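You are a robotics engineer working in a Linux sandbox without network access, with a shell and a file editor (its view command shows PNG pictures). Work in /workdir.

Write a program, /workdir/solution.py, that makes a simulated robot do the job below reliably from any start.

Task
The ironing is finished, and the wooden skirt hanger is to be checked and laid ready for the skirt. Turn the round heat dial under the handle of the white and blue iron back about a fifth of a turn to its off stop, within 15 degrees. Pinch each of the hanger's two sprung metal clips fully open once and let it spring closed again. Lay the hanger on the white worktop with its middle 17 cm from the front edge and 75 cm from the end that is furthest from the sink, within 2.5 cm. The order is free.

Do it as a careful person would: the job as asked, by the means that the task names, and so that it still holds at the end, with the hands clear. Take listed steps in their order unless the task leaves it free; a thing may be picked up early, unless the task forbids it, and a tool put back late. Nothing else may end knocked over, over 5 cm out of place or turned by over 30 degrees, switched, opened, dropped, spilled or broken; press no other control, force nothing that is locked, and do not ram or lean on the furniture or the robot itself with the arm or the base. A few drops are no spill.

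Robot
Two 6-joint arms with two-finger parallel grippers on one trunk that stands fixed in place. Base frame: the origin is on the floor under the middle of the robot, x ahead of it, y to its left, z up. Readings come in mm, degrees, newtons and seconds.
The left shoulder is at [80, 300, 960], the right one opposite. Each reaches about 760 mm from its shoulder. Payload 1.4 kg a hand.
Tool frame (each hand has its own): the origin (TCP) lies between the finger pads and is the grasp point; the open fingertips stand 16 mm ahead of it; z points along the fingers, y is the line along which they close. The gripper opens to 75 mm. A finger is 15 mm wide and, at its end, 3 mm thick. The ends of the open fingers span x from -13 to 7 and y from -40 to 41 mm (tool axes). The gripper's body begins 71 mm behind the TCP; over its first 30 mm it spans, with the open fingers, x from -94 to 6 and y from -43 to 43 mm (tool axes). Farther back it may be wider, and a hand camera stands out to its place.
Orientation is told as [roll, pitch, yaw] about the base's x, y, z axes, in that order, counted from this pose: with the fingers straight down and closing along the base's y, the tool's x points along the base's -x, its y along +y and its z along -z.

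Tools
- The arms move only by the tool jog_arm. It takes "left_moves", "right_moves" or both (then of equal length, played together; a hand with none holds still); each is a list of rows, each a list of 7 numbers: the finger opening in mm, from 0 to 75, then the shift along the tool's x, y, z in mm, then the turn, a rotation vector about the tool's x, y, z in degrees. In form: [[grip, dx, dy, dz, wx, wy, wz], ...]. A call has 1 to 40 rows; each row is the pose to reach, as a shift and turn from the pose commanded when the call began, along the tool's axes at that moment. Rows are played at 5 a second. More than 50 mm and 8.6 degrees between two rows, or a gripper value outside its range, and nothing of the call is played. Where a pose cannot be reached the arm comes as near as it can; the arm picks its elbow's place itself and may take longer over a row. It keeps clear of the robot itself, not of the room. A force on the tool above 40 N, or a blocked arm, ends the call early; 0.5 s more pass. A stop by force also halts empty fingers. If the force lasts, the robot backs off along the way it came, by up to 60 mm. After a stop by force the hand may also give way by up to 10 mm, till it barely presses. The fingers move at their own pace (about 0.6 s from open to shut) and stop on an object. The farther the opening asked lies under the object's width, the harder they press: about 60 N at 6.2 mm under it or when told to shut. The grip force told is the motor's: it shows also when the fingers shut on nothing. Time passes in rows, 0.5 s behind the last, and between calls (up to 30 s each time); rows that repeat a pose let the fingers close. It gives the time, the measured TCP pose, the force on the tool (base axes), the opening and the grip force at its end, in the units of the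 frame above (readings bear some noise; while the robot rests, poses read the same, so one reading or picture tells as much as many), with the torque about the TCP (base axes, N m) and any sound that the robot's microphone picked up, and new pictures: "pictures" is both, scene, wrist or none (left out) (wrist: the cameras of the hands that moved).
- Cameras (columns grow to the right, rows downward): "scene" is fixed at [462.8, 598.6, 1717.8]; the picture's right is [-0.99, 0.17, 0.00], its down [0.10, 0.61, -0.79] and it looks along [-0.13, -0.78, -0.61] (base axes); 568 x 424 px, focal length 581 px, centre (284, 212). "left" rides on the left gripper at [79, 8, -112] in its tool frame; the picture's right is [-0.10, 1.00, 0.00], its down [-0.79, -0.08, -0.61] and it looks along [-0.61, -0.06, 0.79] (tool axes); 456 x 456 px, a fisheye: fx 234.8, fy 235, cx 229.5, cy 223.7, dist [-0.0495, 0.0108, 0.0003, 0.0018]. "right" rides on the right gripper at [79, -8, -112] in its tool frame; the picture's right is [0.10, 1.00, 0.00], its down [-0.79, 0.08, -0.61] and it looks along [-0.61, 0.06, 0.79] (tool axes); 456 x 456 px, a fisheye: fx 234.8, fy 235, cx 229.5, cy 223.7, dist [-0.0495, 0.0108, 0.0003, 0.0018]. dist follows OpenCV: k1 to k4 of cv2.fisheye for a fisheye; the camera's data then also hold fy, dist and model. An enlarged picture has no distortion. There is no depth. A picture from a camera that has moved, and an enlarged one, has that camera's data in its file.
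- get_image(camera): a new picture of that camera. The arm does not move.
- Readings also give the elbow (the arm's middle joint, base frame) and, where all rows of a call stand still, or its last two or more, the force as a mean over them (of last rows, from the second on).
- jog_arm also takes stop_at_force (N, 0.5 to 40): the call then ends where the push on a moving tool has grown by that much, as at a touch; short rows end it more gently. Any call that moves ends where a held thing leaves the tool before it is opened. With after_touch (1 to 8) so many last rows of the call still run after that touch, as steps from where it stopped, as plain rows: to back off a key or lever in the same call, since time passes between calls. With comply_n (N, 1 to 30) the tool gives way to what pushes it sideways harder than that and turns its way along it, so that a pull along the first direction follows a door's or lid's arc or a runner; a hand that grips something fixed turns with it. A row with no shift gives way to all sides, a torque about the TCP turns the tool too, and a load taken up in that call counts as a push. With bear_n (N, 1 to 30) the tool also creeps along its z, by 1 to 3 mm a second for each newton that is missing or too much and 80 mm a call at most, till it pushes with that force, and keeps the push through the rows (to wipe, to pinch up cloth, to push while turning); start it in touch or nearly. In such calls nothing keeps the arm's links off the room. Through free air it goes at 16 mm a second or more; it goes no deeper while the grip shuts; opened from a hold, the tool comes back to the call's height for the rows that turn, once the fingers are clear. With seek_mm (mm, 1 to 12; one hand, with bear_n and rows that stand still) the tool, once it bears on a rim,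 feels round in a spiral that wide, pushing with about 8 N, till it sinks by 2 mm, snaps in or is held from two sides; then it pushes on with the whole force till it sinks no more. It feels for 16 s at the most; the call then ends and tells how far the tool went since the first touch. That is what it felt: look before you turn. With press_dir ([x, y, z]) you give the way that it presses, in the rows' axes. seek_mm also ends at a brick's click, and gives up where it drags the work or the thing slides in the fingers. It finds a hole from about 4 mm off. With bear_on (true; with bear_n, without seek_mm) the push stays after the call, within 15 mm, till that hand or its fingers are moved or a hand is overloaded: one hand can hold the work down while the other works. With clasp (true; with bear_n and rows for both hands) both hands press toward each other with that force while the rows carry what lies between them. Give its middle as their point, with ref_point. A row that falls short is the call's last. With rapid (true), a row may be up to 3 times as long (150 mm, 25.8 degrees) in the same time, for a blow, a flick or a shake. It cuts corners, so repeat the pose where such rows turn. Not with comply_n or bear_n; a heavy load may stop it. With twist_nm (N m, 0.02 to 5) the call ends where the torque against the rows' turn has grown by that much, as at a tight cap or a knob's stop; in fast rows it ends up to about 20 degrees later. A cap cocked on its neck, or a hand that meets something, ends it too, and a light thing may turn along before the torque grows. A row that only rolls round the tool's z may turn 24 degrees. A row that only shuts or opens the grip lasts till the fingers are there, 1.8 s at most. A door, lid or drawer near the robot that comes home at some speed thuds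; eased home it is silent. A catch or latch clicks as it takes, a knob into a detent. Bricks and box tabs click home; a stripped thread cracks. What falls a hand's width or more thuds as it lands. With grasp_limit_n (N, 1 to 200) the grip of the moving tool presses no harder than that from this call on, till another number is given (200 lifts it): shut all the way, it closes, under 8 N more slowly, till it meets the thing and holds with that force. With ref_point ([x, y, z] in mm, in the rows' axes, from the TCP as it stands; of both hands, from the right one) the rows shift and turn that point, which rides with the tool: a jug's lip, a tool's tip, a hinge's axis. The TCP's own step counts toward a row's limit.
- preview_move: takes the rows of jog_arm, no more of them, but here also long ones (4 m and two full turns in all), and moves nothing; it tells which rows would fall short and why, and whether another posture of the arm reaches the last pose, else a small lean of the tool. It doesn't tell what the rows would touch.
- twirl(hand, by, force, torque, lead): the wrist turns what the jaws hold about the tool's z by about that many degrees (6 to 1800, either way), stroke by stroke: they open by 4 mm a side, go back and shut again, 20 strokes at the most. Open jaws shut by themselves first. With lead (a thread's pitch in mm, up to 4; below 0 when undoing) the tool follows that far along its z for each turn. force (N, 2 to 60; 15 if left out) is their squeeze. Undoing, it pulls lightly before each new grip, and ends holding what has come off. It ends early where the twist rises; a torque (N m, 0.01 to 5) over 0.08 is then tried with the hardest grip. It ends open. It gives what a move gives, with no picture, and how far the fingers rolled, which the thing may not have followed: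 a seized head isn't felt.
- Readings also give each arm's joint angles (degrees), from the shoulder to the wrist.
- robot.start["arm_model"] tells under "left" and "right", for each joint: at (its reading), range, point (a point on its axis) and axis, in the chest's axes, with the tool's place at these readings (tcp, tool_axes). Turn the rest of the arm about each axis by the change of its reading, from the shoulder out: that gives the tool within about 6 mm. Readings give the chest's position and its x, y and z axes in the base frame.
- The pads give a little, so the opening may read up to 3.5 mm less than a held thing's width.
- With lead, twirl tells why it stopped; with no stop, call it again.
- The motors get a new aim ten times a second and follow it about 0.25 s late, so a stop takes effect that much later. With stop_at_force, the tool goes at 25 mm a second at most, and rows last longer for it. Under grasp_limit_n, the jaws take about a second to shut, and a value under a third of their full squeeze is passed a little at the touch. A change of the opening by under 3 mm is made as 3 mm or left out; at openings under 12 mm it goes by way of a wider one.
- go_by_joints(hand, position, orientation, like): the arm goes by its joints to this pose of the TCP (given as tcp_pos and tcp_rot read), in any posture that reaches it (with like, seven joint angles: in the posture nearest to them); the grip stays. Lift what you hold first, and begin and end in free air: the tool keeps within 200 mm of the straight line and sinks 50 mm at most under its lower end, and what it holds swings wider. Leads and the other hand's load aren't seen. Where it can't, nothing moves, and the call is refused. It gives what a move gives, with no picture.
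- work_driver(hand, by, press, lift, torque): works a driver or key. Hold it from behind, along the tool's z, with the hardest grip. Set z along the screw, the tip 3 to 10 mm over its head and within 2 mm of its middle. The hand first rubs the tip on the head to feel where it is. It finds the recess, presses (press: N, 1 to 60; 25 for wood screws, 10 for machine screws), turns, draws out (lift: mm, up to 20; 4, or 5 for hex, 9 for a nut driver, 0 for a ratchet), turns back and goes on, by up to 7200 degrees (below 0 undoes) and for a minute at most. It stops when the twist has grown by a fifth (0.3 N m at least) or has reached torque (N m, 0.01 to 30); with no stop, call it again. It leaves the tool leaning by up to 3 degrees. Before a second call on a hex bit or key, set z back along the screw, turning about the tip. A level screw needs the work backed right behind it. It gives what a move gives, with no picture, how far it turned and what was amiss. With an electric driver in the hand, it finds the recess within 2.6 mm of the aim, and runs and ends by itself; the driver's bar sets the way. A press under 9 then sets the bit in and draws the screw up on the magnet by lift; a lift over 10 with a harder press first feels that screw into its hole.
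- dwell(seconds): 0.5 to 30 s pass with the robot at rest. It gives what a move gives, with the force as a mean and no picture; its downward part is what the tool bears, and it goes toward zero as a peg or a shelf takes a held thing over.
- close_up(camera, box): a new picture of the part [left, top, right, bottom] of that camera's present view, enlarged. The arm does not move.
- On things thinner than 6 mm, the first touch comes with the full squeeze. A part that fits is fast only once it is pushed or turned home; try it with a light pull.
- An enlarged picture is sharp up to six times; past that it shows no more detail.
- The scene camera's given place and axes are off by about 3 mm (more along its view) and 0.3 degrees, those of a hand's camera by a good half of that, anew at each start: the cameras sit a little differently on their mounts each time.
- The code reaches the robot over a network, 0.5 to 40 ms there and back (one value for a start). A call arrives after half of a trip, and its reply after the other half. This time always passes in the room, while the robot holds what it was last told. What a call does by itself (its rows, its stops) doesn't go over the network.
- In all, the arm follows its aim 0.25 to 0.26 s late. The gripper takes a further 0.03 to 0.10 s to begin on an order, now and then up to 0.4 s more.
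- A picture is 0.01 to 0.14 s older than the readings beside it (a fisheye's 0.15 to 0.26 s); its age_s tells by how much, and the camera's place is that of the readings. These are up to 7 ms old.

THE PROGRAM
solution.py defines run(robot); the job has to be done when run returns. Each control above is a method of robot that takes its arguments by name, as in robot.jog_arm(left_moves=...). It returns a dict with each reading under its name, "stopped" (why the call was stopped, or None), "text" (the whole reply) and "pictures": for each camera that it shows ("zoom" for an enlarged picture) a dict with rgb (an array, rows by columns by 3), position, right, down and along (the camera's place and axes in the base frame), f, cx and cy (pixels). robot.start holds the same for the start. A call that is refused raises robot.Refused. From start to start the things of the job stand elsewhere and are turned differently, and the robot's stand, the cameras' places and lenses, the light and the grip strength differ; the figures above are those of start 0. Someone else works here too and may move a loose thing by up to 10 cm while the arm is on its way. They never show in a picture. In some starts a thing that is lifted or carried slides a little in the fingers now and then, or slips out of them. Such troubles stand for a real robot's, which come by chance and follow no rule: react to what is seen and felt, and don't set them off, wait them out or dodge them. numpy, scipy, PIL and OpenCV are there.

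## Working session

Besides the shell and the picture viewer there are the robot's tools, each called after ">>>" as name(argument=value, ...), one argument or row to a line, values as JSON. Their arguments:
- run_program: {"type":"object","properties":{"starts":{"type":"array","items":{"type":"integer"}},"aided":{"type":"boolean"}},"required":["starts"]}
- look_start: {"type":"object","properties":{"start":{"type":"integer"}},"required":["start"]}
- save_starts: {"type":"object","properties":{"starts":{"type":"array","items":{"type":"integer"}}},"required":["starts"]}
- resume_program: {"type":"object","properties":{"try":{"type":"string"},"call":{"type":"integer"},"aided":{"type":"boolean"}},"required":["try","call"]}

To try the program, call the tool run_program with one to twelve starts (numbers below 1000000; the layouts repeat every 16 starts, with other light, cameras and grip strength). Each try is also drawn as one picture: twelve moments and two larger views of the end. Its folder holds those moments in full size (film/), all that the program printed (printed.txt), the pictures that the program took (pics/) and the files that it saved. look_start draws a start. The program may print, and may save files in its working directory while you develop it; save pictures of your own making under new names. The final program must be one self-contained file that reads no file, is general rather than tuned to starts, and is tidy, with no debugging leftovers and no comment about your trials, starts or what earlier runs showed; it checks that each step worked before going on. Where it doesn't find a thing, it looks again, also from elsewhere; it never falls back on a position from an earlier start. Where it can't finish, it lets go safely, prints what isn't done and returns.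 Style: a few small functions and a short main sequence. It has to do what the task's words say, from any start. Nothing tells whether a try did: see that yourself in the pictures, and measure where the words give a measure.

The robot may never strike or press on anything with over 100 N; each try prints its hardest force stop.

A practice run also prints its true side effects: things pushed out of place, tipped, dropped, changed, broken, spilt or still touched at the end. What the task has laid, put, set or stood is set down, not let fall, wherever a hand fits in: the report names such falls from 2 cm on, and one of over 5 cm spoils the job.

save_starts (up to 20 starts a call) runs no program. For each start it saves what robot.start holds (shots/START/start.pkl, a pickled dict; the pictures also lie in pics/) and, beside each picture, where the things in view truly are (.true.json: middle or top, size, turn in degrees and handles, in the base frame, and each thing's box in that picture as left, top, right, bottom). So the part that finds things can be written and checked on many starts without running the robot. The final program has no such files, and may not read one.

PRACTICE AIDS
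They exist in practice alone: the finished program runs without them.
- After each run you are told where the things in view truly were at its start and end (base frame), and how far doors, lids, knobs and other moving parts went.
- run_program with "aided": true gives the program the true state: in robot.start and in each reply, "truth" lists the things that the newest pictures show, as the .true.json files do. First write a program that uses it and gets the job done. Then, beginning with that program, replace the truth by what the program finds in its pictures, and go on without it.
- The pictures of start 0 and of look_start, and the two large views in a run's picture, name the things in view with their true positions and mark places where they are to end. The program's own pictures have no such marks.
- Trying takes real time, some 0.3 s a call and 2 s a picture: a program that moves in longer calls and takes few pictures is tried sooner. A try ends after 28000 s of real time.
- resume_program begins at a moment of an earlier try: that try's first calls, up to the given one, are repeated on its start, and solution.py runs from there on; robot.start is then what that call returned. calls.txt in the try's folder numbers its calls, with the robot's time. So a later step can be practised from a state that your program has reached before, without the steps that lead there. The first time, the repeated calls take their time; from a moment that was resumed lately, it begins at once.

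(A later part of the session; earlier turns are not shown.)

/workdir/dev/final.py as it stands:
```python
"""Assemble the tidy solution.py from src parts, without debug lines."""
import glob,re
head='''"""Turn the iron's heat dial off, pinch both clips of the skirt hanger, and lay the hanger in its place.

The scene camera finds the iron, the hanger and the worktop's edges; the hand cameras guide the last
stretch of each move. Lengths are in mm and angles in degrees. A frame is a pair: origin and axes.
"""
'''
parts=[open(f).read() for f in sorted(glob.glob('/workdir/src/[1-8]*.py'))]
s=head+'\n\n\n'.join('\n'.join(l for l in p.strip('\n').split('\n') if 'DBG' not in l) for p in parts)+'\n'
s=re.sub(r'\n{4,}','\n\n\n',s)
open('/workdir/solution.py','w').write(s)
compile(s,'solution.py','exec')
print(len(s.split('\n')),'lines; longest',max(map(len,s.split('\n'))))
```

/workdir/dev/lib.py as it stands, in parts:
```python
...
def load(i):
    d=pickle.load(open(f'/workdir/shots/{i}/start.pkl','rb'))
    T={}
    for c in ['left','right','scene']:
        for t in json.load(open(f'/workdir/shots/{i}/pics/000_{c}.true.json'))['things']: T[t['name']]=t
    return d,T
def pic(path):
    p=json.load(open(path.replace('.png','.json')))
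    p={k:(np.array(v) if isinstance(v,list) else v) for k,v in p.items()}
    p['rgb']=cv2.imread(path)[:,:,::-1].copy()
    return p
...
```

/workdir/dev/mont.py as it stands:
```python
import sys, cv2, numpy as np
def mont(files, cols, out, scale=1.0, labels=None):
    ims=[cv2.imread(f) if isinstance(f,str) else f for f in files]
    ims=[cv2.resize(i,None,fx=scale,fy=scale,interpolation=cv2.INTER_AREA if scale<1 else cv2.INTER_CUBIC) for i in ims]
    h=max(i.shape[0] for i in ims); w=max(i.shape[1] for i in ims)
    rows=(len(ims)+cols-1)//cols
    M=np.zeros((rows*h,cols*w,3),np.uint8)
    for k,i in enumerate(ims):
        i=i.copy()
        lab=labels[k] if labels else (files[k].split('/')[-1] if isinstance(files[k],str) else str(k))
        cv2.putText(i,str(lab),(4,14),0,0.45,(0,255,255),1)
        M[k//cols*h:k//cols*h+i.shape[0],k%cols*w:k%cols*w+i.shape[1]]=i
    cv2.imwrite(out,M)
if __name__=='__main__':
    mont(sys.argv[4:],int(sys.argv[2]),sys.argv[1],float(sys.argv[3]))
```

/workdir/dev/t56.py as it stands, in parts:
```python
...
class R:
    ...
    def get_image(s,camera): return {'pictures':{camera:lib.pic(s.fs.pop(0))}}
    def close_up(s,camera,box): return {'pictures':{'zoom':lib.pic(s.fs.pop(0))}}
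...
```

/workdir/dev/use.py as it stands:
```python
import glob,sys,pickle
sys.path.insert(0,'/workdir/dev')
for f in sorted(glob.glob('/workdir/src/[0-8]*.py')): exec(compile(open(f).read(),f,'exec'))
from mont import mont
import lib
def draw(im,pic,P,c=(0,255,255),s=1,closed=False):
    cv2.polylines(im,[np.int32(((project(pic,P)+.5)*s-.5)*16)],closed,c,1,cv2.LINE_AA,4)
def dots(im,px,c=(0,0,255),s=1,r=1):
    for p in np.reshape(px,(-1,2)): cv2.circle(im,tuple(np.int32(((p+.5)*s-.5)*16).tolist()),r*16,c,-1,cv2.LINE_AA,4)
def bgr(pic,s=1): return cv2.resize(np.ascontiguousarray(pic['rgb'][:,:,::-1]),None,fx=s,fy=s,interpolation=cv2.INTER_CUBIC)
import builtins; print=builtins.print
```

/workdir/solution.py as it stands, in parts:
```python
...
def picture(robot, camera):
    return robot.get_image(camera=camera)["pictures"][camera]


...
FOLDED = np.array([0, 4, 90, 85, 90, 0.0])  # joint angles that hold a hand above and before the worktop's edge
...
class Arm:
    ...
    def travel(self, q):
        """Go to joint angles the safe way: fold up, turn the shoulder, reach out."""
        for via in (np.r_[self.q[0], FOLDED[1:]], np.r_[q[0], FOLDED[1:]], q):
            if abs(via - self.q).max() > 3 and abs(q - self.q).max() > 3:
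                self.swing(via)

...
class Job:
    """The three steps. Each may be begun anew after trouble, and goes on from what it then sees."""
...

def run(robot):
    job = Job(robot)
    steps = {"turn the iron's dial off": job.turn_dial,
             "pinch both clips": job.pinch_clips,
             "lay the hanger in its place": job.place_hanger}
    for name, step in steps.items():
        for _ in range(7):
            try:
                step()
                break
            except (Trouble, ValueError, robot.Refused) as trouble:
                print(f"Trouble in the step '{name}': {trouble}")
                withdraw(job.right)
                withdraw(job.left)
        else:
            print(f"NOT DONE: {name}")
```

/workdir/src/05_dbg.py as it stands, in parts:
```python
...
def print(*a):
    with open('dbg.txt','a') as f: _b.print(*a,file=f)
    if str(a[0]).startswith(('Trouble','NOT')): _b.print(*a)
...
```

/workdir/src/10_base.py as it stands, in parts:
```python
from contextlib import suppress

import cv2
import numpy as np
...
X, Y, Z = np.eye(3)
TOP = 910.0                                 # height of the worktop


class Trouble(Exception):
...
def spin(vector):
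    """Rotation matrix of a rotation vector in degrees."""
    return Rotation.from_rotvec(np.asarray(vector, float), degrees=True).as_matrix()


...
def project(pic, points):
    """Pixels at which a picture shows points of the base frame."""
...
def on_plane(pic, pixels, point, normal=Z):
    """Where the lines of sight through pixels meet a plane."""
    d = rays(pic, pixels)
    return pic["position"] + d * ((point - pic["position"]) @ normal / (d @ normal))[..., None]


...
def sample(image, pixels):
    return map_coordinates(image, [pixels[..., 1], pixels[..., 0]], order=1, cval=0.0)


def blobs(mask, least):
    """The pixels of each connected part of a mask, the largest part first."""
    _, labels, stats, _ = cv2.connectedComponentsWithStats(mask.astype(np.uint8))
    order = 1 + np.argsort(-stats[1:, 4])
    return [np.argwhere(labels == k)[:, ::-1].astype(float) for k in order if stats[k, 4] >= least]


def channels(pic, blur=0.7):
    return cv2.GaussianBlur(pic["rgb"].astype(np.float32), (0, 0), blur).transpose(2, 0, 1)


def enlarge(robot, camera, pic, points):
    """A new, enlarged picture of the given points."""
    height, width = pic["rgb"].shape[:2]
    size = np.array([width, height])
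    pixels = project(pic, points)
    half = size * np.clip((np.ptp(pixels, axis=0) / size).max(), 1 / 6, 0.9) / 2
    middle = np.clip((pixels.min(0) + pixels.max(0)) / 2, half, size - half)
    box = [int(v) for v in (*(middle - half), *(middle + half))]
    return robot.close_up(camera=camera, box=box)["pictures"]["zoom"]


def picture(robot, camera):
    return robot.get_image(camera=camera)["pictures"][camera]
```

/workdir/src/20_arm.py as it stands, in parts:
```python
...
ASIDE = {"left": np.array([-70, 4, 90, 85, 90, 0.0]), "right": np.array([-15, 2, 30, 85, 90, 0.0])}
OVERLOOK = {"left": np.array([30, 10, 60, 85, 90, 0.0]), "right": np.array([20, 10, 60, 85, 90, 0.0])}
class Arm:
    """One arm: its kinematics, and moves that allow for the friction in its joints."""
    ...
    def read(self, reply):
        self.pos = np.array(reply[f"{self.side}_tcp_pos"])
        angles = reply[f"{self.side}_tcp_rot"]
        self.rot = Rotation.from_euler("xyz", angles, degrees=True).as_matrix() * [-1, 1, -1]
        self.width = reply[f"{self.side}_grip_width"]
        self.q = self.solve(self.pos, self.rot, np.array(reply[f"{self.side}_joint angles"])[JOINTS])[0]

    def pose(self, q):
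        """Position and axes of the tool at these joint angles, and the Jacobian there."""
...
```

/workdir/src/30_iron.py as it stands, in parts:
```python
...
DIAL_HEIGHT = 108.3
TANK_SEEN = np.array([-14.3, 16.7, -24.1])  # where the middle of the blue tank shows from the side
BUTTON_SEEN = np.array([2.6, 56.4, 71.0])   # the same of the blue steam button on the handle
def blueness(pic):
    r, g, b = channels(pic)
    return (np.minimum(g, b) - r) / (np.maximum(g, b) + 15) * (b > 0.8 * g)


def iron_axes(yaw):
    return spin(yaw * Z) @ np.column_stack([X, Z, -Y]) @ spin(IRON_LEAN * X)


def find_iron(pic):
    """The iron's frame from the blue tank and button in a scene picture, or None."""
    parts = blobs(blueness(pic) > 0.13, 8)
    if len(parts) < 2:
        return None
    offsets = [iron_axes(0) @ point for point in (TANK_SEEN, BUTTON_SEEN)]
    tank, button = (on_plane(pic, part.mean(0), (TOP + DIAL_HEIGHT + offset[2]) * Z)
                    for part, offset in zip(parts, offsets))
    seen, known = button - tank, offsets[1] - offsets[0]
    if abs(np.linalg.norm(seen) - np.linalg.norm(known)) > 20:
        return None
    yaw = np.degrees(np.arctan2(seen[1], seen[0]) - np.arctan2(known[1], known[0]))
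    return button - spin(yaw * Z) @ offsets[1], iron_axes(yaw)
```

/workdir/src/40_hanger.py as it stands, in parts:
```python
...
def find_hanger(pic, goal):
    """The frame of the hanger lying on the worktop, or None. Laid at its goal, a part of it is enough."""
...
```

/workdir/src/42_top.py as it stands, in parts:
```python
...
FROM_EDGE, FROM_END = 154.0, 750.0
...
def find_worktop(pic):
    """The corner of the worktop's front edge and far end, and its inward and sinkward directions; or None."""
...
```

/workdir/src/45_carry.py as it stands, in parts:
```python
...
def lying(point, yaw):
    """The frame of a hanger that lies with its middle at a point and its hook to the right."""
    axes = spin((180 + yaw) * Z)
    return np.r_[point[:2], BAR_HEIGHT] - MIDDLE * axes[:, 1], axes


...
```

View /tmp/a.png

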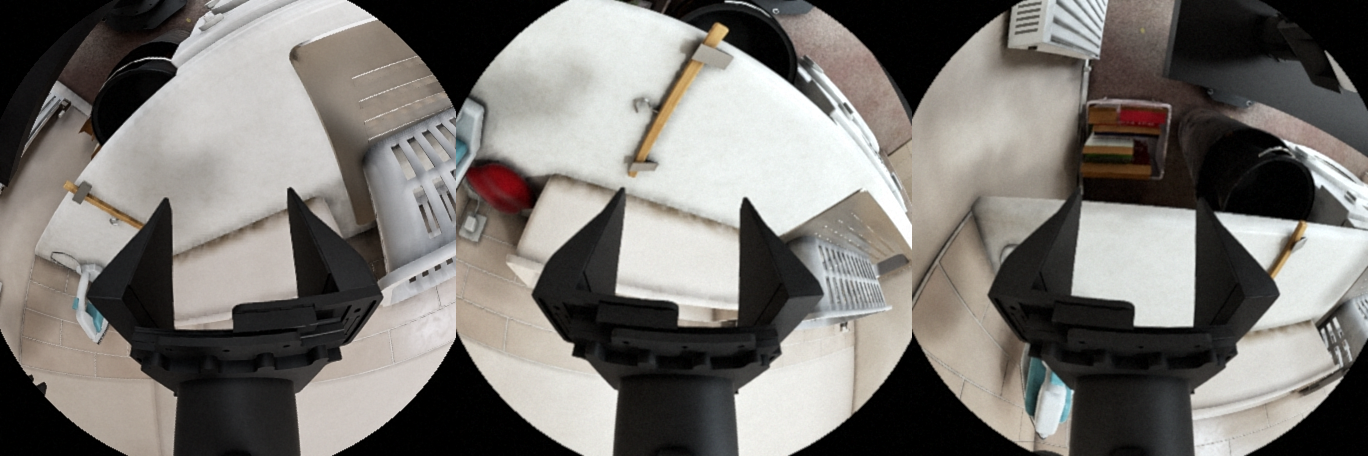

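```bash
cd /workdir && cat > dev/t62.py <<'E'
exec(open('/workdir/dev/use.py').read())
rows=[]
for i in (322,329,342,376):
    d,T=lib.load(i); p=d['pictures']['scene']
    rows.append(bgr(p,1))
cv2.imwrite('/tmp/a.png',np.vstack([np.hstack(rows[:2]),np.hstack(rows[2:])]))
E
python3 dev/t62.py
```

```text
(no output)
```

View /tmp/a.png

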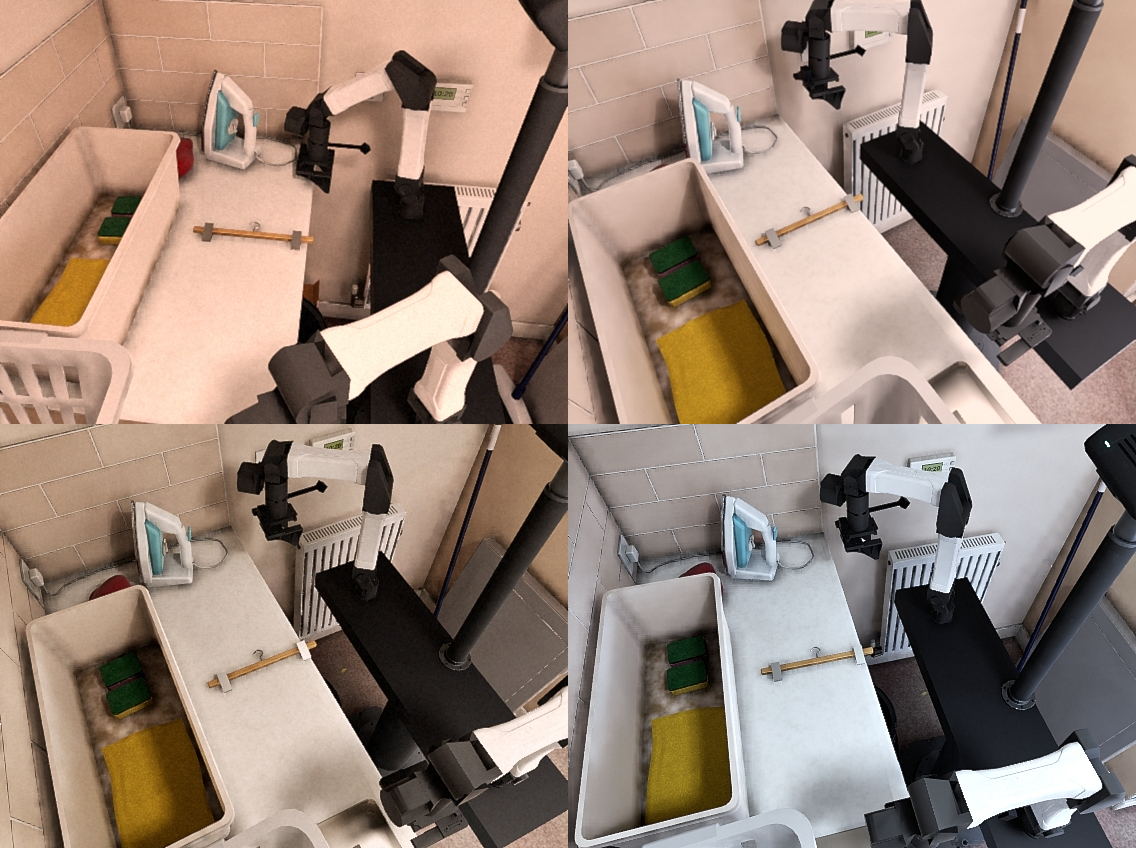

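```bash
cd /workdir && cat > dev/t63.py <<'E'
exec(open('/workdir/dev/use.py').read())
import os
def ref_top(p):
    g=np.stack(np.meshgrid(np.arange(390,520,4.),np.arange(-400,200,4.),[TOP]),-1).reshape(-1,3)
    px=project(p,g); c=np.stack([sample(ch,px) for ch in channels(p)],1)
    c=c[c[:,1]>0.8*np.percentile(c[:,1],90)]
    return np.median(c,0)
def ref_pct(p):
    c=channels(p,2).reshape(3,-1).T
    c=c[(c[:,1]>0.6*np.percentile(c[:,1],98))&(c.max(1)<250)]
    k=c[:,2]/c[:,0]
    lo,hi=np.percentile(k,[80,90])
    return np.median(c[(k>=lo)&(k<=hi)],0)
if __name__=='__main__':
  out={c:[] for c in ('scene','left','right')}
  for i in sorted(map(int,os.listdir('shots'))):
    d,T=lib.load(i)
    for c in out:
        p=d['pictures'][c]; p={k:(np.array(v) if isinstance(v,list) else v) for k,v in p.items()}
        a,b=ref_top(p),ref_pct(p)
        out[c].append([i,a[1],a[0]/a[1],a[2]/a[1],b[0]/b[1],b[2]/b[1]])
  np.set_printoptions(precision=3,suppress=True,linewidth=150)
  for c,v in out.items():
    v=np.array(v); print(c,'\n',np.percentile(v[:,1:],[0,3,25,50,75,97,100],axis=0)); print(' diff',np.percentile(v[:,4:]-v[:,2:4],[0,5,50,95,100],axis=0).T)
    print(v[np.argsort(-v[:,2]/v[:,3])[:5]])
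  for run in ('034_start1032','034_start1026','030_start1019'):
    for c in ('scene','left','right'):
        fs=sorted(glob.glob(f'runs/{run}/pics/*_{c}.png'))
        v=np.array([ref_pct(lib.pic(f)) for f in fs])
        print(run,c,len(fs),np.percentile(v[:,0]/v[:,1],[0,50,100]),np.percentile(v[:,2]/v[:,1],[0,50,100]))
E
python3 dev/t63.py
```

```text
scene 
 [[170.575   0.946   0.886   0.945   0.887]
 [184.864   0.958   0.931   0.956   0.934]
 [200.884   1.003   0.956   1.001   0.959]
 [210.133   1.016   0.971   1.014   0.977]
 [219.481   1.033   0.988   1.034   0.994]
 [236.849   1.082   1.016   1.079   1.028]
 [254.473   1.226   1.035   1.228   1.039]]
 diff [[-0.012 -0.006 -0.002  0.001  0.041]
 [-0.033  0.     0.005  0.015  0.03 ]]
[[322.    199.951   1.226   0.886   1.228   0.887]
 [342.    196.469   1.087   0.927   1.085   0.933]
 [329.    214.721   1.108   0.954   1.108   0.959]
 [313.    200.964   1.081   0.931   1.079   0.933]
 [304.    209.564   1.065   0.921   1.063   0.926]]
left 
 [[148.852   0.922   0.916   0.902   0.946]
 [179.564   0.963   0.935   0.945   0.963]
 [198.989   1.001   0.958   0.984   0.984]
 [208.808   1.014   0.977   0.994   1.004]
 [223.375   1.034   0.988   1.016   1.016]
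 [250.312   1.068   1.02    1.048   1.052]
 [254.701   1.115   1.085   1.078   1.115]]
 diff [[-0.053 -0.034 -0.018 -0.008  0.011]
 [-0.011  0.013  0.027  0.048  0.061]]
[[ 12.    175.483   1.115   0.916   1.078   0.96 ]
 [364.    204.933   1.07    0.939   1.049   0.965]
 [225.    230.223   1.067   0.938   1.043   0.972]
 [311.    205.405   1.055   0.929   1.044   0.946]
 [342.    211.39    1.051   0.927   1.021   0.963]]
right 
 [[181.656   0.939   0.932   0.939   0.915]
 [193.234   0.965   0.941   0.96    0.935]
 [213.407   0.995   0.966   0.994   0.964]
 [226.495   1.012   0.982   1.014   0.981]
 [239.965   1.031   0.997   1.035   0.998]
 [254.02    1.057   1.024   1.065   1.03 ]
 [254.8     1.071   1.111   1.156   1.112]]
 diff [[-0.028 -0.01   0.     0.016  0.096]
 [-0.06  -0.012  0.     0.014  0.026]]
[[ 10.    240.494   1.055   0.932   1.065   0.921]
 [378.    218.598   1.071   0.947   1.069   0.949]
 [335.    240.027   1.06    0.94    1.156   0.915]
 [367.    234.269   1.07    0.95    1.081   0.942]
 [  2.    192.018   1.067   0.956   1.071   0.957]]
034_start1032 scene 20 [0.972 0.973 0.975] [1.003 1.007 1.007]
034_start1032 left 12 [0.996 1.008 1.009] [0.99  0.992 1.009]
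034_start1032 right 16 [0.963 0.98  0.984] [0.983 0.991 1.012]
034_start1026 scene 9 [0.982 0.983 0.985] [1.011 1.012 1.013]
034_start1026 left 7 [0.96  0.979 0.986] [0.982 0.986 1.023]
034_start1026 right 17 [0.961 0.983 0.997] [0.959 0.974 1.003]
030_start1019 scene 15 [1.047 1.047 1.048] [0.997 0.998 0.999]
030_start1019 left 16 [1.02  1.026 1.028] [1.016 1.019 1.033]
030_start1019 right 51 [0.964 0.981 0.996] [1.013 1.021 1.043]
```

```bash
cd /workdir && cp -r src keep/src_before_wb && python3 - <<'E'
import re
s=open('src/10_base.py').read()
s=s.replace('''from contextlib import suppress
''','''from contextlib import suppress
from itertools import combinations
''')
s=s.replace('''TOP = 910.0                                 # height of the worktop
''','''TOP = 910.0                                 # height of the worktop
TOP_COLOUR = np.array([1.015, 1.0, 0.975])  # its white in a picture without a colour cast
''')
s=s.replace('''def enlarge(robot, camera, pic, points):''','''def balanced(robot, camera, pic):
    """A picture without its camera's colour cast, which shows on the worktop at the start."""
    first = robot.start["pictures"][camera]
    patch = project(first, [[x, y, TOP] for x in range(390, 520, 10) for y in range(-400, 200, 10)])
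    colours = np.transpose([sample(channel, patch) for channel in channels(first)])
    white = np.median(colours[colours[:, 1] >= 0.8 * np.percentile(colours[:, 1], 90)], 0) + 1
    gains = TOP_COLOUR * white[1] / white
    return {**pic, "rgb": np.minimum(pic["rgb"] * gains, 255 * gains.min())}


def enlarge(robot, camera, pic, points):''')
s=s.replace('''    return robot.close_up(camera=camera, box=box)["pictures"]["zoom"]''','''    return balanced(robot, camera, robot.close_up(camera=camera, box=box)["pictures"]["zoom"])''')
s=s.replace('''    return robot.get_image(camera=camera)["pictures"][camera]''','''    return balanced(robot, camera, robot.get_image(camera=camera)["pictures"][camera])''')
open('src/10_base.py','w').write(s)
s=open('src/30_iron.py').read()
i=s.index('def find_iron')
s=s[:i]+'''def find_iron(pic):
    """The iron's frame from the blue tank and button in a picture from the side, or None."""
    offsets = [iron_axes(0) @ point for point in (TANK_SEEN, BUTTON_SEEN)]
    known = offsets[1] - offsets[0]
    for parts in combinations(blobs(blueness(pic) > 0.13, 8)[:8], 2):
        tank, button = (on_plane(pic, part.mean(0), (TOP + DIAL_HEIGHT + offset[2]) * Z)
                        for part, offset in zip(parts, offsets))
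        seen = button - tank
        handle_in_front = seen[0] < 0 and tank[0] > 400
        if handle_in_front and len(parts[0]) > 150 and abs(np.linalg.norm(seen) - np.linalg.norm(known)) < 20:
            yaw = np.degrees(np.arctan2(seen[1], seen[0]) - np.arctan2(known[1], known[0]))
            return button - spin(yaw * Z) @ offsets[1], iron_axes(yaw)
    return None
'''
open('src/30_iron.py','w').write(s)
E
cat >> dev/use.py <<'E'
class FakeRobot:
    def __init__(s,d): s.start=d
def arrs(p): return {k:(np.array(v) if isinstance(v,list) else v) for k,v in p.items()}
def saved(i):
    d,T=lib.load(i); d['pictures']={c:arrs(p) for c,p in d['pictures'].items()}
    return FakeRobot(d),T
def tried(run):
    return FakeRobot({'pictures':{c:lib.pic(f'{run}/pics/000_{c}.png') for c in ('scene','left','right')}})
def bgr(pic,s=1): return cv2.resize(np.ascontiguousarray(np.uint8(pic['rgb'][:,:,::-1])),None,fx=s,fy=s,interpolation=cv2.INTER_CUBIC)
E
cat > dev/t64.py <<'E'
exec(open('/workdir/dev/use.py').read())
import os
R=[]
for i in sorted(map(int,os.listdir('shots'))):
    rb,T=saved(i); p=balanced(rb,'scene',rb.start['pictures']['scene'])
    b=blueness(p); parts=blobs(b>0.13,8)
    f=find_iron(p)
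    t=np.array(T['steam iron heat dial']['centre']); ax=np.array(T['steam iron heat dial']['axis'])
    e=None if f is None else np.r_[f[0]-t, np.degrees(np.arctan2(*np.cross(f[1][:,2],-ax)[2:],f[1][:,2]@-ax))].round().tolist()
    w=find_worktop(p); top=np.array(T['white worktop']['top'])
    ge=None; he=None
    if w is not None:
        g=w[0]+FROM_EDGE*w[1]+FROM_END*w[2]; ge=(g-top-[-10,200,0]).round()[:2].tolist()
        h=find_hanger(p,lying(g,-20))
        if h is not None:
            yaw=np.degrees(np.arctan2(h[1][1,0],h[1][0,0]))
            he=np.r_[(h[0]+14*h[1][:,1]*0+20.5*h[1][:,1]-T['skirt hanger']['centre'])[:2],(yaw-T['skirt hanger']['yaw']+180)%360-180].round().tolist()
    R.append((i,[len(q) for q in parts][:5],round(float(np.median(b[tuple(parts[0].astype(int).T[::-1])])),2),e,ge,he))
for r in R:
    if None in r or len(r[1])>2 or min(r[1])<35 or np.linalg.norm(r[3][:3])>25 or np.linalg.norm(r[4])>28 or np.linalg.norm(r[5])>22 or r[0] in(322,329,342): print(*r)
print(len(R),'tank',min(r[1][0] for r in R),'tankblue',min(r[2] for r in R),max(r[2] for r in R))
E
python3 dev/t64.py
cat > dev/t65.py <<'E'
exec(open('/workdir/dev/use.py').read())
rb,T=saved(0)
np.set_printoptions(precision=0,suppress=True)
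for side,qs in (('right',[ASIDE['right'],OVERLOOK['right'],[0,2,30,85,90,0],[0,10,45,85,90,0],[-10,10,45,85,90,0],[-15,10,45,70,90,0],[-5,10,40,70,90,0]]),('left',[ASIDE['left'],OVERLOOK['left'],[-55,25,50,70,90,0]])):
    a=Arm(rb,side); p0=rb.start['pictures'][side]
    rel=lambda v: a.rot.T@np.array(v)
    for q in qs:
        pos,rot,_=a.pose(np.array(q,float))
        p=dict(p0); p['position']=pos+rot@rel(p0['position']-a.pos)
        for k in ('right','down','along'): p[k]=rot@rel(p0[k])
        print(side,q,pos,(rot[:,2]*100),'cam',p['position'],'iron px',project(p,[[575,-521,1018],[600,-530,1180],[620,-470,1018],[500,-560,1018]]).ravel())
E
python3 dev/t65.py
```

```text
1 [662, 39] 0.26 [9.0, -15.0, 0.0, -1.0] [13.0, -19.0] [6.0, -27.0, -0.0]
2 [555, 46] 0.28 [-4.0, 11.0, 0.0, -4.0] [13.0, 41.0] [-7.0, -11.0, -0.0]
11 [653, 32] 0.28 [0.0, 13.0, 0.0, 1.0] [10.0, 16.0] [-4.0, -8.0, 0.0]
12 [602, 26] 0.28 [11.0, -4.0, 0.0, 1.0] [14.0, 2.0] [4.0, -20.0, 0.0]
200 [688, 21] 0.27 [4.0, 0.0, 0.0, 4.0] [15.0, 0.0] [1.0, -13.0, 0.0]
207 [824, 58] 0.29 [5.0, -4.0, 0.0, -1.0] [10.0, -54.0] [1.0, -18.0, 0.0]
208 [679, 38, 28] 0.29 [12.0, -9.0, 0.0, 1.0] [14.0, -7.0] [6.0, -22.0, 0.0]
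209 [1596, 88] 0.31 [-8.0, -34.0, 0.0, 1.0] [2.0, -34.0] [-10.0, -36.0, 1.0]
210 [610, 49] 0.3 [8.0, -1.0, 0.0, -4.0] None None
213 [643, 42] 0.29 [5.0, 6.0, 0.0, -3.0] [6.0, 167.0] [1.0, -9.0, -0.0]
220 [1050, 65, 39, 16] 0.28 [11.0, -0.0, 0.0, -3.0] [15.0, 1.0] [6.0, -15.0, -0.0]
221 [628, 34] 0.25 [2.0, 12.0, 0.0, -2.0] [6.0, 12.0] [-4.0, -9.0, 0.0]
222 [1276, 68] 0.29 [6.0, 5.0, 0.0, -0.0] None None
225 [914, 61] 0.28 [2.0, 7.0, 0.0, -2.0] [3.0, 161.0] [-1.0, -7.0, -0.0]
230 [757, 29] 0.28 [20.0, 12.0, 0.0, -1.0] [23.0, 7.0] [12.0, -8.0, 1.0]
231 [718, 34] 0.29 [14.0, 24.0, 0.0, -4.0] [18.0, 21.0] [5.0, -1.0, 0.0]
232 [800, 45, 12] 0.29 [5.0, 8.0, 0.0, -4.0] [15.0, 4.0] [-2.0, -8.0, -0.0]
236 [646, 28] 0.27 [6.0, -11.0, 0.0, 1.0] [12.0, -10.0] [1.0, -22.0, -0.0]
238 [1061, 30] 0.28 [8.0, 12.0, 0.0, 4.0] [16.0, 16.0] [4.0, -4.0, 0.0]
303 [552, 47] 0.28 [5.0, 11.0, 0.0, -3.0] None None
312 [746, 51, 9] 0.27 [14.0, -4.0, 0.0, -2.0] [16.0, -4.0] [8.0, -15.0, -0.0]
315 [756, 61, 45] 0.29 [8.0, -3.0, 0.0, -2.0] [10.0, -5.0] [3.0, -16.0, -0.0]
319 [858, 55] 0.29 [8.0, -3.0, 0.0, -3.0] [8.0, -41.0] [3.0, -15.0, -0.0]
320 [584, 39] 0.28 [3.0, -2.0, 0.0, -2.0] [11.0, 30.0] [1.0, -16.0, -1.0]
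321 [1010, 56] 0.29 [3.0, 11.0, 0.0, -2.0] None None
322 [834, 57] 0.28 [4.0, -6.0, 0.0, -3.0] [11.0, -184.0] [-1.0, -18.0, -0.0]
324 [1056, 74] 0.3 [7.0, -3.0, 0.0, -4.0] None None
329 [733, 30] 0.27 [5.0, -0.0, 0.0, 2.0] [14.0, 1.0] [2.0, -13.0, 0.0]
333 [893, 51] 0.29 [9.0, 4.0, 0.0, -3.0] [12.0, -61.0] [4.0, -10.0, -0.0]
335 [465, 39, 25] 0.28 [16.0, 4.0, 0.0, -4.0] None None
338 [613, 45] 0.29 [3.0, 20.0, 0.0, -4.0] [7.0, -69.0] [-1.0, -2.0, 0.0]
341 [662, 47] 0.29 [-2.0, 29.0, 0.0, -4.0] [10.0, 12.0] [-5.0, 5.0, -0.0]
342 [632, 25] 0.27 [-0.0, 13.0, 0.0, 4.0] [13.0, 20.0] [-1.0, -6.0, -0.0]
348 [1115, 81] 0.3 [-4.0, -3.0, 0.0, -4.0] [4.0, 144.0] [-9.0, -17.0, -1.0]
352 [706, 29] 0.27 [-2.0, -16.0, 0.0, 0.0] [9.0, -17.0] [-5.0, -22.0, -0.0]
354 [754, 53] 0.29 [7.0, 2.0, 0.0, -1.0] None None
364 [760, 63, 12] 0.29 [12.0, -1.0, 0.0, -4.0] [15.0, -4.0] [7.0, -18.0, -0.0]
367 [766, 57] 0.29 [8.0, 3.0, 0.0, -4.0] None None
372 [664, 47] 0.27 [3.0, 11.0, 0.0, -5.0] [5.0, 181.0] [-2.0, -6.0, -0.0]
373 [970, 65] 0.3 [-1.0, 30.0, 0.0, -3.0] [8.0, 33.0] [-4.0, 7.0, 0.0]
375 [1325, 66] 0.29 [8.0, 29.0, 0.0, -1.0] [15.0, 33.0] [3.0, 3.0, 0.0]
376 [693, 44, 44] 0.28 [1.0, -0.0, 0.0, -1.0] [7.0, 0.0] [-3.0, -14.0, -0.0]
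378 [588, 32] 0.28 [14.0, 2.0, 0.0, -3.0] [16.0, 4.0] [7.0, -17.0, 0.0]
379 [540, 36] 0.27 [-3.0, -4.0, 0.0, -4.0] [0.0, -5.0] [-8.0, -21.0, -0.0]
136 tank 450 tankblue 0.25 0.31
right [-15.   2.  30.  85.  90.   0.] [ 352. -378. 1315.] [ 86. -23. -45.] cam [ 218. -351. 1296.] iron px [195.  37. 184. 114. 227.  46. 159.  20.]
right [20. 10. 60. 85. 90.  0.] [ 377. -185. 1124.] [ 40.  14. -91.] cam [ 268. -233. 1193.] iron px [ -0. 165. -34. 259.  26. 185. -29. 132.]
right [0, 2, 30, 85, 90, 0] [ 362. -300. 1315.] [ 89.   0. -45.] cam [ 226. -309. 1296.] iron px [120.  32. 103. 111. 151.  40.  86.  16.]
right [0, 10, 45, 85, 90, 0] [ 413. -300. 1197.] [ 64.   0. -77.] cam [ 280. -309. 1233.] iron px [ 99. 126.  77. 222. 132. 138.  63. 103.]
right [-10, 10, 45, 85, 90, 0] [ 407. -361. 1197.] [ 63. -11. -77.] cam [ 275. -347. 1233.] iron px [152. 134. 136. 231. 187. 145. 113. 112.]
right [-15, 10, 45, 70, 90, 0] [ 450. -404. 1236.] [ 79. -21. -57.] cam [ 315. -377. 1236.] iron px [182.  62. 167. 167. 222.  73. 134.  39.]
right [-5, 10, 40, 70, 90, 0] [ 459. -335. 1265.] [ 86.  -8. -50.] cam [ 322. -332. 1254.] iron px [122.  33. 101. 133. 161.  43.  76.  13.]
left [-70.   4.  90.  85.  90.   0.] [ 144.  532. 1025.] [   1.    2. -100.] cam [ 109.  458. 1136.] iron px [-225. -101. -366. -118. -218.  -62. -230. -156.]
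left [30. 10. 60. 85. 90.  0.] [ 352.  131. 1124.] [ 37. -21. -91.] cam [ 251.  198. 1192.] iron px [105. 276. 108. 324. 124. 277.  82. 271.]
left [-55, 25, 50, 70, 90, 0] [ 321.  672. 1099.] [ 33.  47. -82.] cam [ 240.  570. 1145.] iron px [-577.   10. -667.  136. -502.   46. -695.  -54.]
```

```bash
cd /workdir && cat > dev/t66.py <<'E'
exec(open('/workdir/dev/use.py').read())
import itertools
rb,T=saved(0)
np.set_printoptions(precision=0,suppress=True,linewidth=160)
a=Arm(rb,'right'); p0=rb.start['pictures']['right']; print(a.range.tolist())
rel=lambda v: a.rot.T@np.array(v)
D=np.array([[575,-521,1018],[520,-560,1018],[620,-470,1018],[520,-470,1018],[620,-560,1018.]])
out=[]
for q in itertools.product([5,15,25,35],[10,25,40],[20,35,50,65],[70,85,100,115],[30,45,60,90,120,135,150],[-90,-60,-30,0,30,60,90]):
    q=np.array(q,float)
    if (q<a.range[:,0]+4).any() or (q>a.range[:,1]-4).any(): continue
    pos,rot,_=a.pose(q)
    if pos[2]<1230 or pos[1]<-380 or pos[0]>520: continue
    p=dict(p0); p['position']=pos+rot@rel(p0['position']-a.pos)
    for k in ('right','down','along'): p[k]=rot@rel(p0[k])
    px=project(p,np.vstack([D,D+[20,0,110]]))
    if np.linalg.norm(px-228,axis=1).max()>205 or px[:,1].max()>185: continue
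    d=D[0]-p['position']; off=-np.degrees(np.arctan2(d[1],d[0]))-20; el=np.degrees(np.arctan2(-d[2],np.hypot(*d[:2])))
    out.append((min(off,55)+el,q,pos,p['position'],round(off),round(el),px[0]))
out.sort(key=lambda r:-r[0])
for r in out[:14]: print(*r[1:])
E
python3 dev/t66.py
```

```text
[[-148.0, 173.0], [-88.0, 118.0], [2.0, 175.0], [-88.0, 88.0], [2.0, 178.0], [-118.0, 118.0]]
[ 15.  25.  20.  70. 150.  90.] [ 516. -304. 1332.] [ 487. -170. 1320.] 56 40 [ 77. 120.]
[  5.  10.  35.  70. 135.  90.] [ 464. -351. 1341.] [ 427. -219. 1344.] 44 44 [ 95. 101.]
[  5.  10.  50.  70. 135.  90.] [ 484. -350. 1251.] [ 448. -217. 1260.] 47 36 [153. 103.]
[ 25.  25.  35.  70. 150. -90.] [ 497. -279. 1297.] [ 391. -264. 1384.] 34 49 [348. 140.]
[ 25.  10.  35.  70. 150.  90.] [ 450. -253. 1353.] [ 398. -126. 1340.] 46 37 [ 87. 125.]
[ 15.  10.  50.  70. 150.  90.] [ 475. -315. 1269.] [ 443. -182. 1255.] 49 33 [138.  84.]
[ 25.  10.  50.  70. 150.  90.] [ 472. -243. 1269.] [ 417. -117. 1255.] 49 29 [126. 122.]
[ 35.  10.  65.  70. 150. -90.] [ 446. -232. 1244.] [ 360. -221. 1351.] 34 42 [319. 113.]
[ 25.  10.  65.  70. 150. -90.] [ 452. -300. 1244.] [ 369. -274. 1351.] 30 46 [287. 142.]
[ 25.  25.  20.  70. 150. -90.] [ 466. -294. 1365.] [ 342. -287. 1425.] 25 51 [379. 147.]
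[ 35.  10.  50.  70. 150. -90.] [ 433. -241. 1318.] [ 326. -245. 1405.] 28 46 [350. 124.]
[ 25.  25.  35.  70. 150.  60.] [ 516. -225. 1235.] [ 433. -121. 1200.] 50 23 [112.  93.]
[ 25.  10.  50.  70. 150. -90.] [ 438. -307. 1318.] [ 331. -292. 1405.] 23 49 [325. 156.]
[ 15.  10.  50.  70. 135. -90.] [ 457. -348. 1291.] [ 355. -349. 1385.] 18 53 [315. 138.]
```

```bash
cd /workdir && python3 dev/final.py && python3 - <<'E'
s=open('solution.py').read()
s=s[:s.index('def run(robot):')]+'''def run(robot):
    job = Job(robot)
    T = {t["name"]: t for t in robot.start["truth"]}
    job.right.travel(ASIDE["right"]); job.left.travel(ASIDE["left"])
    p = picture(robot, "scene")
    w = find_worktop(p)
    print("top", None if w is None else (w[0] + FROM_EDGE * w[1] + FROM_END * w[2] - T["white worktop"]["top"] - np.array([-10, 200, 0])).round())
    job.right.travel(np.array([5, 10, 35, 70, 135, 90.0]))
    f = find_iron(picture(robot, "right"))
    t = T["steam iron heat dial"]
    print("iron", None if f is None else ((f[0] - t["centre"]).round(), (f[1][:, 2] + t["axis"]).round(2)))
    job.right.travel(FOLDED)
    raise SystemExit("look only")
'''
open('solution.py','w').write(s)
E
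tail -20 solution.py
```

```text
840 lines; longest 118
            arm.fingers(max(46, min(75, arm.width + 15)))
        if arm.pos[2] < TOP + 190 and abs(arm.q - FOLDED)[1:].max() > 5:
            arm.slide(arm.pos - 50 * arm.rot[:, 2], touching=True)
    with suppress(Trouble):
        arm.travel(FOLDED)


def run(robot):
    job = Job(robot)
    T = {t["name"]: t for t in robot.start["truth"]}
    job.right.travel(ASIDE["right"]); job.left.travel(ASIDE["left"])
    p = picture(robot, "scene")
    w = find_worktop(p)
    print("top", None if w is None else (w[0] + FROM_EDGE * w[1] + FROM_END * w[2] - T["white worktop"]["top"] - np.array([-10, 200, 0])).round())
    job.right.travel(np.array([5, 10, 35, 70, 135, 90.0]))
    f = find_iron(picture(robot, "right"))
    t = T["steam iron heat dial"]
    print("iron", None if f is None else ((f[0] - t["centre"]).round(), (f[1][:, 2] + t["axis"]).round(2)))
    job.right.travel(FOLDED)
    raise SystemExit("look only")
```

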